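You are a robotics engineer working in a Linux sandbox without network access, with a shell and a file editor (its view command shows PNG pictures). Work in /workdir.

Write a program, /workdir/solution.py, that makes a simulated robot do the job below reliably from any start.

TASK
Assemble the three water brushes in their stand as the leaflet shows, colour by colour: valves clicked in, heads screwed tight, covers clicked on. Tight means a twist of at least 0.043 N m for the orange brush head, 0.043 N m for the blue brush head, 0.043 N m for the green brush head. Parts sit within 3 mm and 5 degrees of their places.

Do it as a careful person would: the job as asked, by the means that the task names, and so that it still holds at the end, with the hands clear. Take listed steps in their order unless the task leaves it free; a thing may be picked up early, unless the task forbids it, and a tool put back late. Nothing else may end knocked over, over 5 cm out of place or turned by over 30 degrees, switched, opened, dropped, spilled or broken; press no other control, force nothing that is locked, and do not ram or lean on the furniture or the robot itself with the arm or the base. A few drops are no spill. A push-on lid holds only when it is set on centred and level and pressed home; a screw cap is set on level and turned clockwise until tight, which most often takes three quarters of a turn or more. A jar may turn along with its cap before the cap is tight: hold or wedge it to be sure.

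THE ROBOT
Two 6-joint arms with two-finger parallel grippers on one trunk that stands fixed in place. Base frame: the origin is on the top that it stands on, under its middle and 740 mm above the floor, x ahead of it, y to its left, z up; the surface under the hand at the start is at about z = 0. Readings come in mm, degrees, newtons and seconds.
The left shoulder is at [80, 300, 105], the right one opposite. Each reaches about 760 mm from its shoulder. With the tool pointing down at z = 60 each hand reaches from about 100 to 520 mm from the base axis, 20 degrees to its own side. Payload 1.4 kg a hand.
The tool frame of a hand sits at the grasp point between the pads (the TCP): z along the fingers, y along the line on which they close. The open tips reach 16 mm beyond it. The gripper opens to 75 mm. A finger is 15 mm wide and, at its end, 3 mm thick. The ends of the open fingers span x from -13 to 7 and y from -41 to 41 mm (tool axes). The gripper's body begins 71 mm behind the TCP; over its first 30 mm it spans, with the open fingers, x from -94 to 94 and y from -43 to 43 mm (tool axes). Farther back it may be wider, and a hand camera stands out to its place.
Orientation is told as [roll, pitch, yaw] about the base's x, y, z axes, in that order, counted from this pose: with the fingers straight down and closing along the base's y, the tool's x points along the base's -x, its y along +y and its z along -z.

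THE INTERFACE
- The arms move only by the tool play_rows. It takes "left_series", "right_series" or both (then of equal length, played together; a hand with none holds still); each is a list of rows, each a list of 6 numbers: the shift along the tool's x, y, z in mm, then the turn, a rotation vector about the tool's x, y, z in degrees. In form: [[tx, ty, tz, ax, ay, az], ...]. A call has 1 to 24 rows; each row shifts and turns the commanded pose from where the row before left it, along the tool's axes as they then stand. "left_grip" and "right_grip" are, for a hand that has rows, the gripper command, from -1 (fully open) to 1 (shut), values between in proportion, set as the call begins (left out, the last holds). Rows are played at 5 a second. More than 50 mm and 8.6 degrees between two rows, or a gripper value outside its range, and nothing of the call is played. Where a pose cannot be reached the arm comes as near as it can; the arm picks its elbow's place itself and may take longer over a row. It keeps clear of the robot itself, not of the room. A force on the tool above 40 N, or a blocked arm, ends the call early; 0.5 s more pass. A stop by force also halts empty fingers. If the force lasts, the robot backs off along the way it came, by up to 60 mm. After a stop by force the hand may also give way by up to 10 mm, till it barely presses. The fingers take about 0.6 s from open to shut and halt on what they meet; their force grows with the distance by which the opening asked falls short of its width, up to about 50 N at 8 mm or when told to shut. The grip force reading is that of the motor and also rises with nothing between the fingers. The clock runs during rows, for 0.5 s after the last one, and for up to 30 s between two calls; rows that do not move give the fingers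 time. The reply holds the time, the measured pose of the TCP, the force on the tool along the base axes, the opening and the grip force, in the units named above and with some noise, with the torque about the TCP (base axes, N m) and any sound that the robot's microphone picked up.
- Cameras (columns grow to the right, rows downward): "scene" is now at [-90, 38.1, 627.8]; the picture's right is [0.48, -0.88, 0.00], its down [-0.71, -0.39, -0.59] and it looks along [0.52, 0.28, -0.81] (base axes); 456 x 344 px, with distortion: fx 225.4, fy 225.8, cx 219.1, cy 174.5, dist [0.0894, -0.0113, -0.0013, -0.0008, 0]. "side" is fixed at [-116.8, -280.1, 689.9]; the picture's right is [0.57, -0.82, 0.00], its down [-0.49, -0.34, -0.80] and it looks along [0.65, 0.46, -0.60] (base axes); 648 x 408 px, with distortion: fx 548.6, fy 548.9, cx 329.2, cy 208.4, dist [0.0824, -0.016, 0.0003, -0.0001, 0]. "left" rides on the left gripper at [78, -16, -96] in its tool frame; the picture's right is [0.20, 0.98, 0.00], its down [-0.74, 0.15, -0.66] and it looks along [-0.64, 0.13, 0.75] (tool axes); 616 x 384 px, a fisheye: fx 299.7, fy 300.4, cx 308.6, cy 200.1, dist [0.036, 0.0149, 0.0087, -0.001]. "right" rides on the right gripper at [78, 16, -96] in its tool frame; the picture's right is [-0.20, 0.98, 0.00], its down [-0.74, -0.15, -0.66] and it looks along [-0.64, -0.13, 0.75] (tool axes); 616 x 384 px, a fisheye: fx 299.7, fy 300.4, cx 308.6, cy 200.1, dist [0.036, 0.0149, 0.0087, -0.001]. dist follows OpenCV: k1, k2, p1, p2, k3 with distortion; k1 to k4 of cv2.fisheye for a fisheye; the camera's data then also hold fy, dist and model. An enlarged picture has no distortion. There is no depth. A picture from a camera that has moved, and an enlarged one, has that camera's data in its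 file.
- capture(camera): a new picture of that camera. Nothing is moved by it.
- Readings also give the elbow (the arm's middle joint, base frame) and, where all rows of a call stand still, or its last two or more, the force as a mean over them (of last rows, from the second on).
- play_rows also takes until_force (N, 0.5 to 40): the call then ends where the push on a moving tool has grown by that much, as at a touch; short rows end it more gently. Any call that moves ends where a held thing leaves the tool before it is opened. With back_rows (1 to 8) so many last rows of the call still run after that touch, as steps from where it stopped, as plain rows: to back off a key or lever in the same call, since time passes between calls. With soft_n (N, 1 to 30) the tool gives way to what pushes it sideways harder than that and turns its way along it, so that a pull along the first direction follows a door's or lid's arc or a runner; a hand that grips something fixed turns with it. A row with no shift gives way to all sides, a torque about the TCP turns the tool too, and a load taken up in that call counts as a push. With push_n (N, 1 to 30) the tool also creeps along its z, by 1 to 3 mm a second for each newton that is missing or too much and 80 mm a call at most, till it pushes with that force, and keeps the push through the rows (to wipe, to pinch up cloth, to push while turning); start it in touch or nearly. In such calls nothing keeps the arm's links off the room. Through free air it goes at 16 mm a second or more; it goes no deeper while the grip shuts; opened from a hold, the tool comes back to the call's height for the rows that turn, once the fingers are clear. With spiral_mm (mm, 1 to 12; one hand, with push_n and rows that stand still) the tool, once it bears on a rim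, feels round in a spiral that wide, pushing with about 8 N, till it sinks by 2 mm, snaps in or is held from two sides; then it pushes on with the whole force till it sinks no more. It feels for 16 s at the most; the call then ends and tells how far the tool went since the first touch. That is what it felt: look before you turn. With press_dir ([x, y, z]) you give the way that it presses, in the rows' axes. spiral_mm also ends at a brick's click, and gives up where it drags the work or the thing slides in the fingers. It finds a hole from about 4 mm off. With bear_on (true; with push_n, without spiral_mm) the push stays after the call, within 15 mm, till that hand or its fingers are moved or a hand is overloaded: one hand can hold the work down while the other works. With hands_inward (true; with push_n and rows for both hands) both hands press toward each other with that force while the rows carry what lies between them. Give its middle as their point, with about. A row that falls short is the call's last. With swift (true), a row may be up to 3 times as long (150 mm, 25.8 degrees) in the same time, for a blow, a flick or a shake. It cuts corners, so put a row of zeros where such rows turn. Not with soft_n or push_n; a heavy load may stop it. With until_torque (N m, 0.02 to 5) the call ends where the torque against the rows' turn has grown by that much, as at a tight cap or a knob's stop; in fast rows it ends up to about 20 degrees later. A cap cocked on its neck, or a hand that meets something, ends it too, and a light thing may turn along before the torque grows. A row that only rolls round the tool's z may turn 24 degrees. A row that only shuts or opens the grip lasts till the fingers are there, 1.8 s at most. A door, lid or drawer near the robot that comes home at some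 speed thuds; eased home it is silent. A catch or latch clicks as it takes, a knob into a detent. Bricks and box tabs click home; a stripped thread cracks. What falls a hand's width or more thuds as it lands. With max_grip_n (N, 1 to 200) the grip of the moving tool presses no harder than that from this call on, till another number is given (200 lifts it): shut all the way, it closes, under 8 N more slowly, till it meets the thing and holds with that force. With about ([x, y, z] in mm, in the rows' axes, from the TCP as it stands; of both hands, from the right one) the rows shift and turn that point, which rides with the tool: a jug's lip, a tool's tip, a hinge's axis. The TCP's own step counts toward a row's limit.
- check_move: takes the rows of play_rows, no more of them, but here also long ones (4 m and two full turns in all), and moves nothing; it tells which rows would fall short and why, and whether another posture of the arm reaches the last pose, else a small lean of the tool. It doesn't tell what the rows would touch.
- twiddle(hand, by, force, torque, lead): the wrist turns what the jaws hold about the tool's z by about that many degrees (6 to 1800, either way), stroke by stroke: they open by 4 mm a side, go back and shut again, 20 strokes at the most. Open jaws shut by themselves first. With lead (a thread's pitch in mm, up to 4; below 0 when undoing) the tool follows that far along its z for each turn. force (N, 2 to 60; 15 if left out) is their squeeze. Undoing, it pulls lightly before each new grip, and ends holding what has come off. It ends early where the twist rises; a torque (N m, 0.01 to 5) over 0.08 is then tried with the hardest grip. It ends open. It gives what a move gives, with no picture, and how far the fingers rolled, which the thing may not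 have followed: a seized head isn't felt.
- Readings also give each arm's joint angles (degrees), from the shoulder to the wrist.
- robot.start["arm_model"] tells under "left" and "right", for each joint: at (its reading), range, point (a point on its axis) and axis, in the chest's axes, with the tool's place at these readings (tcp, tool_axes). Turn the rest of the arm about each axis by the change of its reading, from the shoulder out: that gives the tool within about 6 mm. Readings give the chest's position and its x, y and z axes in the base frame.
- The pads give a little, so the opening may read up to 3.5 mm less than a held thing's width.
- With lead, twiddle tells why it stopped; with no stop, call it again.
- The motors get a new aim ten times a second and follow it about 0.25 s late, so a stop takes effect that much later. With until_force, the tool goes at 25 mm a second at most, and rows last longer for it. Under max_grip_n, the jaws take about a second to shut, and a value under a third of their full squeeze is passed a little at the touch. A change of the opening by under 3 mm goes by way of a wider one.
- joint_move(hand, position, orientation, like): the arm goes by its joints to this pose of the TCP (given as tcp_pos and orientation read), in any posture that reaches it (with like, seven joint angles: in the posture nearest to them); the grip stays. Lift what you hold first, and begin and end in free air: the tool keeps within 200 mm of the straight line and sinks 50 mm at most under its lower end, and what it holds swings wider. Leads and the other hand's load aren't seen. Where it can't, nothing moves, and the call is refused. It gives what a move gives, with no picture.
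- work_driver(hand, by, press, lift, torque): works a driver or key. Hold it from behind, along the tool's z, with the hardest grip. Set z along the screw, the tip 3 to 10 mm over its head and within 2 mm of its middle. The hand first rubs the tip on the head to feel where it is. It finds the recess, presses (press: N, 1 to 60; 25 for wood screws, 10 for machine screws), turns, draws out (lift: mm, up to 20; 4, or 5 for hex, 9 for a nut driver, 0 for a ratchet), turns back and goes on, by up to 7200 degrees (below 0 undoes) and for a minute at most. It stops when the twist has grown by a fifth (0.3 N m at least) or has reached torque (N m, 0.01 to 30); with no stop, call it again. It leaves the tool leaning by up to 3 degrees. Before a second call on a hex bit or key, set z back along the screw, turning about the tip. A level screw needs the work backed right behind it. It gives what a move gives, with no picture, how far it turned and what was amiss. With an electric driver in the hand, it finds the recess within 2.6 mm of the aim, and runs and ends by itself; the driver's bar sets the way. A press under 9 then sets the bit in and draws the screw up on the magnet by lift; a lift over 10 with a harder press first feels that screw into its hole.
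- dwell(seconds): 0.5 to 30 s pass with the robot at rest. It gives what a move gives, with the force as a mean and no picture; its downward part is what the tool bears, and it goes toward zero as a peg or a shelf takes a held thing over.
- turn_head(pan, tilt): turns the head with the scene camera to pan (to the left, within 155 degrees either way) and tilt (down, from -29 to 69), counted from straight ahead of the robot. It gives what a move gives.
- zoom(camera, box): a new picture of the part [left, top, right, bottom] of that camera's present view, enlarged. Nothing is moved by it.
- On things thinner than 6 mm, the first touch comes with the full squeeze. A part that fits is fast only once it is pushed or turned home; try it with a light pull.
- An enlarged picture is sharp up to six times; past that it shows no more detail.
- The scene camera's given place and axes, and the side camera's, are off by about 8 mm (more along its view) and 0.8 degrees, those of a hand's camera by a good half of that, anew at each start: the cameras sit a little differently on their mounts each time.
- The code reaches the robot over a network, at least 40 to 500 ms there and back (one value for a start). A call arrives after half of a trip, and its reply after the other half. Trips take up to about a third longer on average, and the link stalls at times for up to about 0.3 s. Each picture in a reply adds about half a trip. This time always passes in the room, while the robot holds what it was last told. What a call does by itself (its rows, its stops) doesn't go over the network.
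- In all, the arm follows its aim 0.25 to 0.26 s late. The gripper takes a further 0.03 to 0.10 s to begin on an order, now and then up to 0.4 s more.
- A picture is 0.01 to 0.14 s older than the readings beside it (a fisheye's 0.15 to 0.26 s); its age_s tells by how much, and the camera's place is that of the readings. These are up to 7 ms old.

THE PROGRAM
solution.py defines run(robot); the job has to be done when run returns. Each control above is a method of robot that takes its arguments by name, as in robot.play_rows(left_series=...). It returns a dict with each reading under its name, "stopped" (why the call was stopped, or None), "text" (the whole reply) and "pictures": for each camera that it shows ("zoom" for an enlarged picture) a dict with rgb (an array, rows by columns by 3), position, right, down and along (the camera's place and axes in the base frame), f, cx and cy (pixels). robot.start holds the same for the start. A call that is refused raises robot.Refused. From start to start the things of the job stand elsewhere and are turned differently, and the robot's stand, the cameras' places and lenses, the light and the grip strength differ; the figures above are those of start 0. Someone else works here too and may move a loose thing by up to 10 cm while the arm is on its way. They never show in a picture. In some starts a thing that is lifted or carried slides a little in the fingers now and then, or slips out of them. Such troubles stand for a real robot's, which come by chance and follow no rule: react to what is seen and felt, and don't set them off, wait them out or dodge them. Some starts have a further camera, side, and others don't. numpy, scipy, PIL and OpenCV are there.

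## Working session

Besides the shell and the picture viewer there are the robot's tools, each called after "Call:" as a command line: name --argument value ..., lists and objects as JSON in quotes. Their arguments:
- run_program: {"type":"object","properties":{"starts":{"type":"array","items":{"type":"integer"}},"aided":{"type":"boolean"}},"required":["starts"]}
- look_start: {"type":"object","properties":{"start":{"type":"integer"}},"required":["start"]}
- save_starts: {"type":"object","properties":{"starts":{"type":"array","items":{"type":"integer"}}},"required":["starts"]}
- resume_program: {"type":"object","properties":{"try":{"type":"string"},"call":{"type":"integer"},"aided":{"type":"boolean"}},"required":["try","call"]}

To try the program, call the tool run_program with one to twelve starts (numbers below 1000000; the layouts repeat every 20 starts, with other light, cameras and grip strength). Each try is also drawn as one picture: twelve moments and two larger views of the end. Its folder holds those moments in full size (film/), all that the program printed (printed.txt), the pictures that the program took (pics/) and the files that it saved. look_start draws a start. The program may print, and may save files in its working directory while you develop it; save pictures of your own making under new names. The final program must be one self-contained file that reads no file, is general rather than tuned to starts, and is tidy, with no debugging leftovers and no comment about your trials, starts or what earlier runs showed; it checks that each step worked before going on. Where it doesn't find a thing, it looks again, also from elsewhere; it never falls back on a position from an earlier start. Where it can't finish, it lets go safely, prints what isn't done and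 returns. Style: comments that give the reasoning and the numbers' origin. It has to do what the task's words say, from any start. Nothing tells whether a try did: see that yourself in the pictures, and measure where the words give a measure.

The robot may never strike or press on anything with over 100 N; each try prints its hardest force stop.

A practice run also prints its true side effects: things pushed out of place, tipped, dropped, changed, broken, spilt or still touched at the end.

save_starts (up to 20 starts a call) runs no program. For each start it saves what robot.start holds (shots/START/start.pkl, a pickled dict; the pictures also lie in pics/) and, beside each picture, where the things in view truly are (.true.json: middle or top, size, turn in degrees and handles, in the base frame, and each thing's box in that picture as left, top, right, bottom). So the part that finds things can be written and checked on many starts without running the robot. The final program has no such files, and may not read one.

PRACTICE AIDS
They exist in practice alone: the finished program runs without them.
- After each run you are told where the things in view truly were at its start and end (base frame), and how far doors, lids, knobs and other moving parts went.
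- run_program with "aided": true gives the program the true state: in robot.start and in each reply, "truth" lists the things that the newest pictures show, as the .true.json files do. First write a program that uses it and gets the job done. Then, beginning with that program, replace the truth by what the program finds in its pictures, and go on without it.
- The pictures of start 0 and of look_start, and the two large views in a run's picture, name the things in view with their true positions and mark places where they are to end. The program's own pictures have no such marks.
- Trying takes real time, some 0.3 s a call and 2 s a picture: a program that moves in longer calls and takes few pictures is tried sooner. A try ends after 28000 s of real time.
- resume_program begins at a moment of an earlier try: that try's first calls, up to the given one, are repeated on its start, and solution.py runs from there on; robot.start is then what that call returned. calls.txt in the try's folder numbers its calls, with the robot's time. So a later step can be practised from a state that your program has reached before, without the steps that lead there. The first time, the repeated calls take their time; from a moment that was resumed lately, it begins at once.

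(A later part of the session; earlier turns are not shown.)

```bash
cd /workdir && ls src && wc -l src/* && cat src/a_geom.py src/b_arm.py src/c_view.py
```

```text
a_geom.py
b_arm.py
c_view.py
d_shapes.py
e_calib.py
f_hand.py
g_room.py
h_find.py
i_eyes.py
j_plan.py
k_job.py
z_dev.py
   80 src/a_geom.py
  138 src/b_arm.py
  194 src/c_view.py
  153 src/d_shapes.py
   42 src/e_calib.py
  142 src/f_hand.py
  107 src/g_room.py
  125 src/h_find.py
  105 src/i_eyes.py
  138 src/j_plan.py
  326 src/k_job.py
   89 src/z_dev.py
 1639 total
import itertools
from dataclasses import dataclass

import cv2
import numpy as np
from scipy.ndimage import median_filter
from scipy.optimize import least_squares
from scipy.spatial import ConvexHull
from scipy.spatial.transform import Rotation

UP = np.array([0.0, 0.0, 1.0])
TOOL_DOWN = np.diag([-1.0, 1.0, -1.0])  # the tool's axes at roll = pitch = yaw = 0


class Trouble(Exception):
    """A step did not work; the message says what was seen or felt."""


class Stopped(Trouble):
    """The robot ended a move early."""


def unit(v):
    v = np.asarray(v, float)
    return v / (np.linalg.norm(v, axis=-1, keepdims=True) + 1e-12)


def turn(degrees):
    """Rotation matrix of a rotation vector."""
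    return cv2.Rodrigues(np.radians(np.asarray(degrees, float)))[0]


def turn_of(matrix):
    """Rotation vector of a rotation matrix, in degrees."""
    return Rotation.from_matrix(matrix).as_rotvec(degrees=True)


def angle(a, b):
    return np.degrees(np.arccos(np.clip(unit(a) @ unit(b), -1, 1)))


def frame(position, axes=np.eye(3)):
    pose = np.eye(4)
    pose[:3, :3], pose[:3, 3] = axes, position
    return pose


def place(pose, points):
    return np.asarray(points, float) @ pose[:3, :3].T + pose[:3, 3]


def shifted(pose, by):
    return frame(pose[:3, 3] + by, pose[:3, :3])


def nudged(pose, step):
    """The pose shifted by step[:3] and turned about its own origin by step[3:], in outer axes."""
    return frame(pose[:3, 3] + step[:3], turn(step[3:]) @ pose[:3, :3])


def gap(goal, pose):
    """The step that nudges pose on to goal."""
    return np.r_[goal[:3, 3] - pose[:3, 3], turn_of(goal[:3, :3] @ pose[:3, :3].T)]


def tool_axes(heading, pitch, roll=0.0):
    """Fingers towards heading and pitch degrees below level; the camera is beneath at roll 0."""
    return turn([0, 0, heading]) @ turn([0, pitch - 90, 0]) @ TOOL_DOWN @ turn([0, 0, roll])


def along(position, axis):
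    """A pose whose z is the given axis: all that a round part needs."""
    z = unit(axis)
    x = unit(np.cross(np.eye(3)[np.argmin(abs(z))], z))
    return frame(position, np.c_[x, np.cross(z, x), z])


inverse = np.linalg.inv


# ---------------------------------------------------------------- the arm and its errors

JOINTS = [0, 1, 3, 4, 5, 6]  # of the seven readings the third stands for no joint
STIFFNESS = np.array([80, 80, 80, 10, 10, 10.0])  # N m per radian, measured by pressing on the stand


class Arm:
    """The left arm as its motors read it, and as it truly stands.

    The difference is a fixed offset in each joint, sag in shoulder and elbow, and the
    camera's seat on its mount. Places are given in the frame of this corrected arm.
    """

    def __init__(self, start):
        model, chest = start["arm_model"]["left"], np.array(start["chest position"])
        self.zero = np.array(model["at"])[JOINTS]
        self.low, self.high = np.array(model["range"])[JOINTS].T
        self.points = np.array(model["point"])[JOINTS] + chest
        self.axes = unit(np.array(model["axis"])[JOINTS])
        axes = Rotation.from_matrix(np.array(model["tool_axes"]).T).as_matrix()
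        self.tool = frame(np.array(model["tcp"]) + chest, axes)
        self.mount = inverse(read_pose(start)) @ camera_pose(start["pictures"]["left"])
        # The errors before any picture is taken: six joint offsets (degrees; the first is only a
        # choice of frame, the wrist's make up most of the 2 to 6 that the data sheet admits), sag
        # of shoulder and elbow (degrees per N m), the camera's shift (mm) and turn (degrees).
        self.expected = np.r_[np.zeros(6), 0.0, 0.22, np.zeros(6)]
        self.doubt = np.diag(np.r_[0.01, 0.6, 0.6, 5, 5, 5, 0.1, 0.12, 4, 4, 4, 0.5, 0.5, 0.5] ** 2)
        self.errors = self.expected.copy()
        # Upper arm upright, forearm level, fingers down: from here the links' sizes are read.
        tool, points, _ = self.chain(np.array([0, 0, 90, 90, 90, 0]))
        self.square = points[:4]
        self.wrist_link = points[3, 2] - points[4, 2]
        self.wrist_centre = place(inverse(tool), points[3] - self.wrist_link * UP)

    def chain(self, q):
        """The tool's pose, and a point on and the axis of each joint."""
        axes, shift, points, joint_axes = np.eye(3), np.zeros(3), [], []
        for point, axis, by in zip(self.points, self.axes, q - self.zero):
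            points.append(axes @ point + shift)
            joint_axes.append(axes @ axis)
            axes = axes @ turn(axis * by)
            shift = points[-1] - axes @ point
        return frame(shift, axes) @ self.tool, np.array(points), np.array(joint_axes)

    def bent(self, q, errors=None):
        """True joint angles for read ones. The links' masses (kg) are guesses that the sag scales."""
        errors = self.errors if errors is None else errors
        tool, points, axes = self.chain(q)
        middles = np.vstack([(points[1:4] + points[2:5]) / 2, points[5], place(tool, [-40, 0, -90])])
        weights = 9.81e-3 * np.array([1.2, 1.0, 0.45, 0.4, 0.7])
        true = q + errors[:6]
        for j in (1, 2):
            moment = weights[j - 1:] @ (middles[j - 1:] - points[j])
            true[j] += errors[5 + j] * (moment[0] * axes[j, 1] - moment[1] * axes[j, 0])
        return true

    def true_pose(self, q, errors=None):
        return self.chain(self.bent(q, errors))[0]

    def camera(self, errors=None):
        """The camera's pose in the tool frame."""
        return nudged(self.mount, (self.errors if errors is None else errors)[8:])

    def closed_form(self, pose):
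        """Joint angles for an arm whose three pitch axes are exactly parallel, elbow up."""
        base, shoulder, elbow, wrist = self.square
        fingers, centre = pose[:3, 2], place(pose, self.wrist_centre)
        bearing = np.arctan2(centre[1] - base[1], centre[0] - base[0])
        out, left = np.array([np.cos(bearing), np.sin(bearing), 0]), np.array([-np.sin(bearing), np.cos(bearing), 0])
        # In the arm's plane, as complex numbers: outward + i * upward.
        way = complex(fingers @ out, fingers[2])
        span = complex((centre - base) @ out - (shoulder - base)[0], centre[2] - shoulder[2])
        span -= self.wrist_link * way / abs(way)
        upper, fore = (complex(v[0], v[2]) for v in (elbow - shoulder, wrist - elbow))
        cosine = (abs(span) ** 2 - abs(upper) ** 2 - abs(fore) ** 2) / (2 * abs(upper * fore))
        if abs(cosine) > 1:
            return None
        bend = np.arccos(cosine)
        lean = -np.angle(span / (abs(upper) + abs(fore) * np.exp(-1j * bend)) / upper)
        fold = bend + np.angle(fore / upper)
        yaw_axis = unit(np.cross(left, fingers))
        q = np.degrees([-bearing, lean, fold + np.pi / 2, np.angle(np.exp(-1j * (lean + fold)) / way),
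                        np.arccos(np.clip(-fingers @ left, -1, 1)),
                        np.arctan2(yaw_axis @ pose[:3, 1], yaw_axis @ pose[:3, 0])])
        return q

    def solve(self, pose):
        """Joint angles at which the chain has this pose; None if it is too far away."""
        q = self.closed_form(pose)
        again = None if q is None else self.closed_form(self.chain(q)[0])
        return None if again is None else 2 * q - again

    def reach(self, pose, slack=-5):
        """Read joint angles that truly put the tool there and keep slack degrees from the stops."""
        true = self.solve(pose)
        if true is None:
            return None
        q = true - self.errors[:6]
        q = q + true - self.bent(q)
        return q if self.slack(q) > slack else None

    def slack(self, q):
        """Degrees to the nearest joint stop, or mm of reach to spare before the elbow is straight.

        The arm is 516 mm long and straight when the elbow reads 14 degrees.
        """
        spare = 516 * (1 - np.cos(np.radians(max(q[2] + self.errors[2] - 14, 0)) / 2))
        return min((q - self.low).min(), (self.high - q).min(), spare)

    def clearance(self, q, balls):
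        """How far balls (x, y, z, radius) keep from the arm's own foot and upper arm."""
        foot, shoulder, elbow = self.chain(q)[1][:3]
        distances = []
        for a, b, radius in ((foot * [1, 1, 0], foot + 45 * UP, 62), (shoulder, elbow, 45)):
            share = np.clip((balls[:, :3] - a) @ (b - a) / ((b - a) @ (b - a)), 0, 1)
            distances.append(np.linalg.norm(balls[:, :3] - a - share[:, None] * (b - a), axis=1) - radius)
        return (np.min(distances, 0) - balls[:, 3]).min()

    def pressing(self, q, point, force):
        """The angles to ask for so that, standing at q, this point of the tool pushes with force."""
        tool, points, axes = self.chain(self.bent(q))
        torques = np.cross(axes, place(tool, point) - points) @ force / 1000
        return q + np.degrees(torques / STIFFNESS)

    def bearing(self, point):
        return np.degrees(np.arctan2(*(point - self.points[0])[1::-1]))


def read_pose(reply):
    axes = Rotation.from_euler("xyz", reply["left_orientation"], degrees=True).as_matrix()
    return frame(reply["left_tcp_pos"], axes @ TOOL_DOWN)


def camera_pose(picture):
    axes = np.c_[picture["right"], picture["down"], picture["along"]]
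    return frame(picture["position"], Rotation.from_matrix(axes).as_matrix())


# ---------------------------------------------------------------- pictures and edges

BLURS = 0.62 / 0.7 ** np.arange(11)  # in pixels: the steps in which a search narrows in


def finger_corners(opening, side):
    """One finger in the tool frame: a plate that widens and thickens towards its root."""
    return np.array([[x, side * (opening / 2 + y), z] for x, y, z in (
        (7, 0, 16), (7, 3, 16), (-4.3, 0, 16), (-4.3, 3, 16), (7, 7.8, -11.3), (-52, 0, -38),
        (7, 0, -60), (7, 23, -45), (7, 26, -60), (-94, 0, -55), (-94, 26, -55))], float)


class View:
    """A picture and where its camera truly stood; for the hand's camera also where the hand was."""

    def __init__(self, picture, pose, tool=np.eye(4), opening=None):
        self.rgb, self.pose, self.tool = picture["rgb"], pose, tool
        self.size = np.array(self.rgb.shape[1::-1])
        self.focal = np.array([picture["f"], picture.get("fy", picture["f"])])
        self.centre = np.array([picture["cx"], picture["cy"]])
        self.fisheye = picture["dist"] if picture.get("model") == "fisheye" else None
        self.pixels = cv2.GaussianBlur(self.rgb.astype(np.float32), (0, 0), 0.7)
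        self.fields, self.hand = {}, []
        if opening is not None:
            palm = [[x, y, z] for x in (7, -94) for y in (-65, 65) for z in (-60, -90)]
            fingers = [finger_corners(opening, side) for side in (-1, 1)]
            solids = [palm] + [f[:7] for f in fingers] + [f[4:] for f in fingers]
            self.hand = [ConvexHull(corners).equations for corners in solids]

    @property
    def eye(self):
        return self.pose[:3, 3]

    def project(self, points):
        p = (np.asarray(points, float) - self.eye) @ self.pose[:3, :3]
        if self.fisheye is None:
            return p[..., :2] / np.maximum(p[..., 2:], 1.0) * self.focal + self.centre
        radius = np.hypot(p[..., :1], p[..., 1:2]) + 1e-9
        return p[..., :2] / radius * self.warp(np.arctan2(radius, p[..., 2:])) * self.focal + self.centre

    def warp(self, theta):
        return theta * np.polyval(np.r_[self.fisheye[::-1], 1.0], theta * theta)

    def ray(self, pixels):
        p = (np.asarray(pixels, float) - self.centre) / self.focal
        if self.fisheye is not None:
            thetas, radius = np.linspace(0, 1.45, 300), np.linalg.norm(p, axis=-1, keepdims=True) + 1e-9
            p = p / radius * np.tan(np.interp(radius, self.warp(thetas), thetas))
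        return unit(np.concatenate([p, np.ones_like(p[..., :1])], -1)) @ self.pose[:3, :3].T

    def on_level(self, pixels, height):
        ray = self.ray(pixels)
        return self.eye + ray * (height - self.eye[2]) / np.minimum(ray[..., 2:], -1e-3)

    def box(self, points, margin):
        """The square to enlarge for these points and margin mm round them, by six times at most."""
        uv = self.project(points)
        spare = margin * self.focal[0] / np.linalg.norm(points - self.eye, axis=1).min()
        half = np.clip(np.ptp(uv, axis=0).max() / 2 + spare, self.size[0] / 12, self.size[1] / 2 - 2)
        middle = np.clip((uv.min(0) + uv.max(0)) / 2, half, self.size - half)
        return [int(x) for x in np.r_[middle - half, middle + half]]

    def shows(self, points):
        """Which points lie in the picture and are not behind the hand, or within 0.7 mm of that."""
        uv = self.project(points)
        shown = ((uv > 3) & (uv < self.size - 4)).all(-1)
        points, eye = place(inverse(self.tool), points), place(inverse(self.tool), self.eye)
        for faces in self.hand:
            # The sight line, from 0 at the point to 1 at the eye, is cut down to what is inside all faces.
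            out, rate = points @ faces[:, :3].T + faces[:, 3] - 0.7, (eye - points) @ faces[:, :3].T
            cut = -out / (rate + 1e-9)
            shown &= np.where(rate < 0, cut, 0).max(1).clip(0) > np.where(rate >= 0, cut, 1).min(1).clip(max=1)
        return shown

    def match(self, uv, normals, blur):
        """How well edges of the picture run through these pixels across these normals, from 0 to 1."""
        if not self.fields:
            tones = shade_blind(cv2.GaussianBlur(self.pixels, (0, 0), 0.8))
            gx, gy = cv2.Sobel(tones, -1, 1, 0), cv2.Sobel(tones, -1, 0, 1)
            # Edge directions as doubled angles, so that dark-to-light and light-to-dark agree.
            field = np.dstack([(gx * gx - gy * gy).sum(2), 2 * (gx * gy).sum(2)])
            strength = np.linalg.norm(field, axis=2)
            # Measured against the strongest edge near by, a faint edge counts nearly as a bold one.
            self.fields[0] = field / (cv2.dilate(strength, np.ones((5, 5))) + 0.02)[..., None]
        if blur not in self.fields:
            self.fields[blur] = cv2.GaussianBlur(self.fields[0], (0, 0), blur)
        found = cv2.remap(self.fields[blur], uv.astype(np.float32), None, cv2.INTER_LINEAR)
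        found *= np.c_[normals[:, 0] ** 2 - normals[:, 1] ** 2, 2 * normals.prod(1)].astype(np.float32)
        return np.sqrt(np.maximum(found[..., 0] + found[..., 1], 0))

    def edges(self, uv, normals, reach):
        """For each point the distance along its normal to an edge, and whether that is a clear one."""
        steps = np.arange(-reach - 1, reach + 1.01, 0.5)
        profile = 0
        for aside in (-2, -1, 0, 1, 2):  # five lines side by side average the grain out
            at = (uv + aside * normals[:, ::-1] * [1, -1])[:, None] + steps[:, None] * normals[:, None]
            profile = profile + cv2.remap(self.pixels, at.astype(np.float32), None, cv2.INTER_CUBIC,
                                          borderMode=cv2.BORDER_REPLICATE) / 5
        tones, steps = shade_blind(profile), steps[2:-2]
        contrast = np.linalg.norm(tones[:, 3:-1] - tones[:, 1:-3], axis=2)
        # The edge is chosen by contrast but placed by plain slope, which favours neither side.
        slope = np.linalg.norm(profile[:, 2:] - profile[:, :-2], axis=2)
        peak = (slope[:, 1:-1] >= slope[:, :-2]) & (slope[:, 1:-1] >= slope[:, 2:])
        best = np.argmax(peak * np.sqrt(contrast) * np.exp(-(steps / reach) ** 2), axis=1)
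        row = np.arange(len(uv))
        before, top, after = (slope[row, best + k] for k in range(3))
        distance = steps[best] + 0.25 * (before - after) / np.minimum(before - 2 * top + after, -1e-6)
        return distance, peak[row, best] & (contrast[row, best] > 0.02)


def shade_blind(pixels):
    """Log colours with brightness halved: shadows and highlights then count for less than hue."""
    tones = np.log(np.maximum(pixels, 0) + 20)
    return tones - 0.5 * tones.mean(-1, keepdims=True)


class Fit:
    """A shape's pose, found by pulling its outline on to the edges in a view.

    spread is the covariance of the guess (a step as in nudged). Results: pose, its covariance
    spread, and support, the share of the outline in view that lies on an edge.
    """

    def __init__(self, view, shape, guess, spread, hidden=None):
        self.view, self.shape, self.hidden, self.guess = view, shape, hidden, guess
        self.root = np.linalg.cholesky(spread + 1e-9 * np.eye(6))
        self.pose, self.spread, self.support = guess, spread, 0.0
        state = self.search()
        for window in (4, 3, 2, 2):
            uv, normals, motion, weight = self.trace(state)
            if weight.sum() < 8:
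                self.support = 0.0
                return
            slope = np.einsum("nk,nks->ns", normals, motion)
            miss, clear = view.edges(uv, normals, window)
            step = np.zeros(6)
            for _ in range(5):
                # Neighbouring points err alike, so each counts as good to a pixel only.
                trust = weight * clear / (1 + ((miss - slope @ step) * 4 / window) ** 2)
                normal = slope.T @ (trust[:, None] * slope) + np.eye(6)
                step = np.linalg.solve(normal, slope.T @ (trust * miss) - state)
            state = state + step
            self.support = np.average(clear & (abs(miss - slope @ step) < 1.2), weights=weight)
        self.pose, self.spread = nudged(guess, self.root @ state), self.root @ inverse(normal) @ self.root.T

    def trace(self, state):
        """The visible outline's pixels and normals, how they move with the state, and their weights."""
        pose, view = nudged(self.guess, self.root @ state), self.view
        points, tangents, visible = self.shape.outline(pose, view.eye)
        visible = visible & view.shows(points)
        if self.hidden is not None:
            visible &= ~self.hidden(points, view.eye)
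        points, arms = points[visible], points[visible] - pose[:3, 3]
        uv = view.project(points)
        way = (view.project(points + 0.1 * tangents[visible]) - uv) * 10
        moves = [0.1 * axis for axis in np.eye(3)] + [np.radians(0.1) * np.cross(axis, arms) for axis in np.eye(3)]
        motion = np.stack([view.project(points + move) - uv for move in moves], 2) * 10 @ self.root
        # Points that crowd closer than four pixels share one vote.
        return uv, unit(way)[:, ::-1] * [-1, 1], motion, np.minimum(np.linalg.norm(way, axis=1) / 4, 1)

    def search(self):
        """Tries poses all over the spread on blurred edges, then narrows in round the best ones."""
        random = np.random.default_rng(0)
        states, origin, level = random.normal(size=(3000, 6)) * np.linspace(0, 1.6, 3000)[:, None], np.zeros(6), None
        while True:
            uv, normals, motion, weight = self.trace(origin)
            if weight.sum() < 8:
                return np.zeros(6)
            few = np.searchsorted(np.cumsum(weight), (np.arange(160) + 0.5) / 160 * weight.sum())
            uv, normals, motion = uv[few], normals[few], motion[few]
            slope = np.einsum("nk,nks->ns", normals, motion)
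            swing = slope.T @ slope / len(few)  # how far, in pixels squared, a change of state moves the outline
            level = np.abs(BLURS - max(np.sqrt(np.trace(swing)) / 5, 2.5)).argmin() if level is None else level - 1
            moved = uv + ((states - origin) @ motion.reshape(-1, 6).T).reshape(len(states), -1, 2)
            score = self.view.match(moved, normals, BLURS[level]).mean(1) - 0.003 * (states ** 2).sum(1)
            states, best = states[np.argsort(-score)[:600]], []
            if level == 0:
                return states[0]
            while len(states) and len(best) < 12:  # the twelve best that differ by more than the blur
                best.append(states[0])
                states = states[((states - best[-1]) @ swing * (states - best[-1])).sum(1) > BLURS[level] ** 2]
            scatter = np.linalg.cholesky(inverse(3 * swing / BLURS[level] ** 2 + 4 * np.eye(6)))
            states = np.vstack([best, np.tile(best, (120, 1)) + random.normal(size=(120 * len(best), 6)) @ scatter.T])
            if BLURS[level] < 2.2:
                origin = best[0]


def spread_of(mm, degrees, axes=np.eye(3), lever=np.zeros(3)):
    """Covariance of a pose that may shift along axes and turn about a point lever from its origin."""
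    effect = np.kron(np.eye(2), axes)
    effect[:3, 3:] = np.radians(np.cross(lever, axes.T).T)
    return effect @ np.diag(np.r_[np.ones(3) * mm, np.ones(3) * degrees] ** 2) @ effect.T
```

```bash
cd /workdir && cat src/d_shapes.py src/e_calib.py src/f_hand.py
```

```text
# ---------------------------------------------------------------- the kit's shapes
# All sizes are in mm and were measured in enlarged pictures of the kit.

COLOURS = ("orange", "blue", "green")


class Stand:
    """A wooden block on a black plate. Its frame: middle of the top, y towards the labels."""

    LENGTH, WIDTH, BLOCK, HEIGHT, PITCH, HOLE, LABEL = 184.0, 44.0, 31.3, 40.0, 65.0, 7.6, 15.5
    PLATE = (200.0, 70.0)
    HOLES = np.array([[-PITCH, 0, 0], [0, 0, 0], [PITCH, 0, 0]])

    def __init__(self):
        edges = [self.rectangle([0, 0, 0], self.LENGTH, self.WIDTH, 3, False),
                 self.rectangle([0, 0, -self.BLOCK], self.LENGTH, self.WIDTH, 4, True)]
        around = np.linspace(0, 2 * np.pi, 24, endpoint=False)
        radial = np.c_[np.cos(around), np.sin(around), 0 * around]
        for hole in self.HOLES:
            edges.append(np.c_[hole + self.HOLE * radial, 2 * np.cross(UP, radial), 0 * radial + UP])
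            edges.append(self.rectangle(hole + [0, self.LABEL, 0.3], 28, 8, 2.5, False))
        self.points, self.tangents, self.faces = np.split(np.vstack(edges), 3, axis=1)

    @staticmethod
    def rectangle(middle, length, width, spacing, on_walls):
        rows = []
        for way, out, size, depth in (([1, 0, 0], [0, 1, 0], length, width), ([0, 1, 0], [1, 0, 0], width, length)):
            for side in (np.array(out), -np.array(out)):
                for s in np.linspace(-1, 1, int(size / spacing)) * (size / 2 - 1.5):
                    rows.append(np.r_[middle + side * depth / 2 + s * np.array(way), spacing * np.array(way),
                                      side if on_walls else UP])
        return np.array(rows)

    def outline(self, pose, eye):
        points, axes = place(pose, self.points), pose[:3, :3]
        return points, self.tangents @ axes.T, (unit(eye - points) * (self.faces @ axes.T)).sum(1) > 0.12

    def blocks(self, points, eye):
        """Whether the block stands between points and eye, all in the stand's own frame."""
        corners = np.array([[-self.LENGTH / 2, -self.WIDTH / 2, -self.HEIGHT], [self.LENGTH / 2, self.WIDTH / 2, 0.5]])
        cuts = np.sort((corners[:, None] - points) / (eye - points + 1e-9), axis=0)
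        return cuts[0].max(1).clip(0) < cuts[1].min(1).clip(max=1)


class Round:
    """A turned part. Its frame: middle of the end that goes down, z up along its axis.

    sides are (from, to, radius, radius) pieces of its wall. rings are (height, radius) edges
    round it; the ones in mouths are openings in its top.
    """

    def __init__(self, sides, rings, mouths=()):
        self.sides = np.array(sides, float)
        self.length, self.radius = self.sides[:, 1].max(), self.sides[:, 2:].max()
        self.flanks = np.array([[a + s * (b - a), ra + s * (rb - ra), (rb - ra) / (b - a), side]
                                for a, b, ra, rb in sides for side in (-1, 1) if b - a > 1.5
                                for s in (np.arange(int((b - a) / 0.8)) + 1) / (int((b - a) / 0.8) + 1)])
        self.rings = np.array([[h, r, t, (h, r) in mouths] for h, r in list(rings) + list(mouths)
                               for t in np.linspace(0, 2 * np.pi, int(8 * r), endpoint=False)])

    def outline(self, pose, eye):
        eye = place(inverse(pose), eye)
        bearing, off_axis = np.arctan2(eye[1], eye[0]), np.hypot(eye[0], eye[1]) + 1e-6
        h, r, taper, side = self.flanks.T
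        grazing = (r + taper * (eye[2] - h)) / off_axis
        t = bearing + side * np.arccos(np.clip(grazing, -1, 1))
        flank = np.c_[r * np.cos(t), r * np.sin(t), h], 0.8 * np.c_[taper * np.cos(t), taper * np.sin(t), 1 + 0 * t]
        h, r, t, mouth = self.rings.T
        ring = np.c_[r * np.cos(t), r * np.sin(t), h], 0.8 * np.c_[-np.sin(t), np.cos(t), 0 * t]
        points, tangents = np.vstack([flank[0], ring[0]]), np.vstack([flank[1], ring[1]])
        visible = ~self.blocks(points, eye, -0.08)
        visible[:len(grazing)] &= abs(grazing) < 0.9
        visible[len(grazing):] = np.where(mouth, eye[2] > h + 0.2 * off_axis, visible[len(grazing):])
        return place(pose, points), tangents @ pose[:3, :3].T, visible

    def blocks(self, points, eye, margin):
        """Whether the part stands between points and eye, all in the part's own frame."""
        way = eye - points
        way[:, 2] += 1e-6
        nearest = -(points[:, :2] * way[:, :2]).sum(1) / ((way[:, :2] ** 2).sum(1) + 1e-9)
        blocked = np.zeros(len(points), bool)
        for a, b, ra, rb in self.sides:
            ends = np.sort([(h - points[:, 2]) / way[:, 2] for h in (a - margin, b + margin)], axis=0)
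            ends = np.clip(ends, 0, 1)
            at = points + np.clip(nearest, *ends)[:, None] * way
            inside = np.hypot(at[:, 0], at[:, 1]) < np.interp(at[:, 2], [a, b], [ra, rb]) + margin
            blocked |= inside & (ends[1] > ends[0])
        return blocked


class Fingers:
    """The outline of the wide open fingertips, in the tool frame."""

    def __init__(self, opening):
        outer = [(7, 3.35, 14), (7, 7.75, -11.3), (7, 14.7, -28)]
        inner = [(6.5, 0.1, 16), (-4.25, 0.1, 16), (-27.2, 0.1, -10)]
        rows = []
        for side, line in itertools.product((-1, 1), (outer, inner)):
            line = (np.array(line) + [0, opening / 2, 0]) * [1, side, 1]
            for a, b in zip(line, line[1:]):
                rows += [np.r_[a + s * (b - a), (b - a) / 20] for s in np.linspace(0.12, 0.88, 16)]
        self.points, self.tangents = np.split(np.array(rows), 2, axis=1)

    def outline(self, pose, eye):
        return place(pose, self.points), self.tangents @ pose[:3, :3].T, np.ones(len(self.points), bool)


def head_shape(knee, nozzle, root, belly, length):
    """A collar, a dark ferrule that narrows from knee to nozzle, and a tuft of bristles."""
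    tuft = 48.1 + np.array([0, 0.26, 0.66, 1]) * (length - 48.1)
    return Round([(0, 23, 8.2, 8.2), (23, 23.7, 8.2, 7.5), (23.7, knee, 6, 6), (knee, 48.1, 6, nozzle),
                  (*tuft[:2], root, belly), (*tuft[1:3], belly, 0.57 * belly), (*tuft[2:], 0.57 * belly, 0.2)],
                 [(0, 8.2), (20.6, 8.2), (23.7, 6), (48.1, root)])


HEADS = {"orange": head_shape(34.7, 2.3, 1.7, 1.77, 60.4), "blue": head_shape(33.9, 2.75, 2.3, 2.47, 63.4),
         "green": head_shape(33.2, 3.2, 3.1, 3.37, 66.5)}
STAND = Stand()


@dataclass(eq=False)
class Kind:
    """What is alike in the three colours. Places along a part count from its foot, the end that goes down."""

    name: str
    shape: Round
    paint: tuple     # its coloured stretch: from, to, radius
    width: float     # the opening that the gripper reads on it
    standing: tuple  # gripped standing: the lower fingertip corner's place, and how far short of the axis
    lying: float     # gripped lying: the place of the fingertip corner nearest to the foot
    rest: float      # the foot's height above the stand's top when it is merely set on
    home: float      # and when it is fast
    fit: float       # how far off centre it still goes on
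    push: float      # N: the push to plan for in putting it on


# A lying barrel is gripped between its neck and the posts of its cradle, which end at 85 mm. A
# valve is gripped above its flange, and a head or cover low down, where it is steadiest.
BARREL = Kind("barrel", Round([(0, 84, 7.57, 7.57), (84, 95.6, 7.5, 7.5), (95.6, 96, 7.5, 7.1),
                               (96, 103.5, 5.6, 5.6), (103.5, 104, 5.6, 5.1)],
                              [(0.6, 7.57), (45.4, 7.57), (79.7, 7.57), (84, 7.57), (95.6, 7.5), (96, 5.6), (103.5, 5.6)],
                              [(103.5, 3.72)]),
              paint=(45.4, 96, 7.5), width=13.7, standing=(75, 5), lying=90.5, rest=-32, home=-32, fit=1.1, push=6)
VALVE = Kind("valve", Round([(0, 2, 2.43, 3.39), (2, 12.1, 3.39, 3.39), (12.1, 14.3, 5.33, 5.33),
                             (14.3, 23, 4.07, 4.07), (23, 24, 4.07, 3.03)],
                            [(0, 2.43), (12.1, 5.33), (14.3, 5.33), (14.3, 4.07), (23, 4.07), (24, 3.03)]),
             paint=(0, 24, 4.1), width=6.8, standing=(17, 2.5), lying=16, rest=67, home=60, fit=1.0, push=19)
HEAD = Kind("head", None, paint=(0, 23.7, 8.2), width=15.2, standing=(6, 5), lying=7, rest=68.3, home=64, fit=1.5, push=4)
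COVER = Kind("cover", Round([(0, 47.3, 8.5, 8.5), (47.3, 48.1, 8.5, 7.6)], [(0.1, 8.5), (43.7, 8.5), (48.1, 7.6)]),
             paint=(0, 48, 8.5), width=15.6, standing=(14, 5), lying=18, rest=89, home=87.7, fit=1.8, push=13)
KINDS = (BARREL, VALVE, HEAD, COVER)  # in the leaflet's order


# ---------------------------------------------------------------- calibration on the stand

def seat_camera(hand):
    """Finds how the camera sits on the hand, from where it sees the open fingertips."""
    arm, tool = hand.arm, hand.pose
    view = hand.zoom(place(tool, [[7, side * hand.opening / 2, 0] for side in (-1, 1)]), 15)
    view.hand = []
    lever = view.eye - tool[:3, 3]
    fit = Fit(view, Fingers(hand.opening), view.tool, spread_of(4, 0.5, lever=lever))
    if fit.support < 0.6:
        return False
    arm.errors[8:] = arm.expected[8:] = gap(inverse(fit.pose) @ view.pose, arm.mount)
    effect = np.kron(np.eye(2), tool[:3, :3].T)
    effect[:3, 3:] = tool[:3, :3].T @ np.radians(np.cross(np.eye(3), lever).T)
    arm.doubt[8:, 8:] = effect @ (fit.spread + spread_of(0.3, 0.2)) @ effect.T
    return True


def calibrate(arm, sightings, stand):
    """Sets the arm's errors so that all sightings of the stand agree, and gives the stand's pose.

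    A sighting is (read joint angles, the camera's pose, a Fit of the stand from there).
    """
    measured = []
    for q, camera, fit in sightings:
        # Play in the joints moves the camera by about 0.5 mm and 0.12 degrees from pose to pose.
        spread = fit.spread + spread_of(0.5, 0.12, lever=camera[:3, 3] - fit.pose[:3, 3])
        measured.append((q, camera, fit.pose, inverse(np.linalg.cholesky(spread))))

    trust = inverse(np.linalg.cholesky(arm.doubt))

    def misses(x):
        errors, pose = x[:14], nudged(stand, np.r_[x[14:17], 0, 0, x[17]])
        rows = [weight @ gap(camera @ inverse(arm.true_pose(q, errors) @ arm.camera(errors)) @ pose, seen)
                for q, camera, seen, weight in measured]
        return np.concatenate(rows + [trust @ (errors - arm.expected), x[14:] / 30])

    best = least_squares(misses, np.r_[arm.errors, np.zeros(4)], loss="soft_l1", f_scale=2.0, max_nfev=15)
    arm.errors = best.x[:14]
    return nudged(stand, np.r_[best.x[14:17], 0, 0, best.x[17]])


# ---------------------------------------------------------------- moving the hand

def hand_balls(opening, mount):
    """Balls (x, y, z, radius) that cover fingers, palm, wrist and camera, in the tool frame."""
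    rows = []
    for side in (-1, 1):
        corners = finger_corners(opening, side)
        for a, b in ((0, 2), (1, 3), (0, 6), (1, 4), (4, 7), (7, 8), (2, 5), (5, 9), (3, 10), (8, 10), (4, 10), (0, 9)):
            steps = 2 + int(np.linalg.norm(corners[a] - corners[b]) / 7)
            rows += [np.r_[p, 0] for p in np.linspace(corners[a], corners[b], steps)]
    rows += [[x, y, -72, 12] for x in np.linspace(-84, -3, 6) for y in np.linspace(-40, 40, 5)]
    rows += [[-44, 0, z, 48] for z in (-115, -155, -195)]
    # The camera is a 24 mm cube behind its lens, on a stalk.
    rows += [np.r_[place(mount, [x, y, z]), 5] for x in (-9, 9) for y in (-9, 9) for z in (-21, -3)]
    rows += [[x, -12, -108, 9] for x in (10, 25, 40, 55, 70)]
    return np.array(rows, float)


EASE = np.array([11, 7.8, 5.4, 3.6, 2.4, 1.5, 0.9, 0.5, 0.25, 0.1, 0]) / 15  # share of a run-up left after each row


class Hand:
    """The left hand.

    aim is the pose the motors were last told, in their own reckoning, and lead how far it has to lie
    ahead of where they are to end. goal is the true pose last asked for, force the push asked for there.
    """

    def __init__(self, robot):
        self.robot, self.arm, self.heard = robot, Arm(robot.start), ""
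        self.note(robot.start)
        self.aim, self.lead = read_pose(robot.start), np.zeros(6)
        self.goal, self.force = self.pose, 0.0

    def note(self, reply):
        self.reply, self.opening = reply, reply["left_opening"]
        self.heard += " ".join(line for line in reply["text"].splitlines() if line.startswith("heard"))
        exact = self.arm.solve(read_pose(reply))
        self.q = np.array(reply["left_joint angles"])[JOINTS] if exact is None else exact

    @property
    def pose(self):
        return self.arm.true_pose(self.q)

    def balls(self, opening=None):
        return hand_balls(self.opening if opening is None else opening, self.arm.mount)

    def view(self, picture):
        # The camera's place is told with more digits than the tool's, so the angles come from it.
        exact = self.arm.solve(camera_pose(picture) @ inverse(self.arm.mount))
        self.q = self.q if exact is None else exact
        return View(picture, self.pose @ self.arm.camera(), self.pose, self.opening)

    def look(self):
        return self.view(self.robot.capture(camera="left")["pictures"]["left"])

    def zoom(self, points, margin):
        box = View(self.robot.start["pictures"]["left"], self.pose @ self.arm.camera()).box(points, margin)
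        return self.view(self.robot.zoom(camera="left", box=box)["pictures"]["zoom"])

    def angles(self, pose):
        q = self.arm.reach(pose)
        if q is None:
            raise Trouble("the arm does not reach there")
        return q

    def aim_for(self, q):
        return nudged(self.arm.chain(q)[0], self.lead)

    def spaced(self, aims, pace):
        """Rows of at most pace mm and 8 degrees from the present aim through these."""
        rows = [self.aim]
        for aim in aims:
            start, step = rows[-1], gap(aim, rows[-1])
            count = int(max(np.linalg.norm(step[:3]) / pace, np.linalg.norm(step[3:]) / 8)) + 1
            rows += [nudged(start, step * (k + 1) / count) for k in range(count)]
        return rows[1:]

    def play(self, aims, **options):
        """Takes the aim through these poses, a row each. A stop ends it, and raises Stopped."""
        for first in range(0, len(aims), 24):
            rows = []
            for aim in aims[first:first + 24]:
                step = inverse(self.aim) @ aim
                rows.append(np.r_[step[:3, 3], turn_of(step[:3, :3])].tolist())
                self.aim = aim
            self.note(self.robot.play_rows(left_series=rows, **options))
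            if self.reply["stopped"] or "out of reach" in self.reply["text"]:
                # The robot has now set its aim to where the arm stands.
                self.aim, self.goal, self.force = read_pose(self.reply), self.pose, 0.0
                raise Stopped(f"the arm stopped ({self.reply['stopped'] or 'out of reach'})")

    def grip(self, opening, force=200):
        self.play([self.aim] * 2, left_grip=float(np.clip(1 - opening / 37.5, -1, 1)), max_grip_n=force)

    def follow(self, path):
        """Goes through these read joint angles."""
        aims = self.spaced([self.aim_for(q) for q in path], 35)
        self.play(aims + aims[-1:])
        self.goal, self.force = self.arm.true_pose(path[-1]), 0.0

    def rise(self, mm):
        self.follow(rising(self.arm, self.q)[1:round(mm / 8) + 1])

    def arrive(self, goal, point, within, tries, aside=0.0):
        """Brings a point of the tool to where goal puts it, within (level, upright) mm.

        Small steps make the joints stick and jump by millimetres, but a run-up from 15 mm above that
        eases out ends alike each time, to about 0.5 mm. So the run-up is repeated with a better aim.
        Starting it some mm aside also takes up the play of the first joint the same way each time.
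        """
        q = self.angles(goal)
        run_up = 15 * UP + aside * turn([0, 0, self.arm.bearing(goal[:3, 3])])[:, 1]
        if self.arm.reach(shifted(goal, run_up), 2) is None:
            run_up = self.arm.true_pose(rising(self.arm, q)[2])[:3, 3] - goal[:3, 3]
        for attempt in range(tries):
            aim = self.aim_for(q)
            rise = self.spaced([shifted(aim, run_up)], 6)
            self.play(rise + rise[-1:] * 2 + [shifted(aim, run_up * left) for left in EASE])
            self.goal, self.force = goal, 0.0
            miss = place(goal, point) - place(self.pose, point)
            if np.hypot(*miss[:2]) < within[0] and abs(miss[2]) < within[1]:
                return
            self.lead += (0.6 if attempt else 0.9) * (gap(aim, read_pose(self.reply)) - self.lead)

    def press(self, point, *stretches, **options):
        """Goes through (goal, force, rows) stretches while a point of the tool pushes straight down.

        The joints are springs, so a force is asked for by aiming as far beyond the goal as they
        give under it. Unlike a plain push downward, that does not skid sideways.
        """
        aims = []
        for goal, force, rows in stretches:
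            start = self.goal @ frame(point)
            step = gap(goal @ frame(point), start)
            for share in np.arange(1, rows + 1) / rows:
                q = self.angles(nudged(start, share * step) @ frame(-point))
                aims.append(self.aim_for(self.arm.pressing(q, point, -(self.force + share * (force - self.force)) * UP)))
            self.goal, self.force = goal, force
        self.play(self.spaced(aims + aims[-1:], 30), **options)
```

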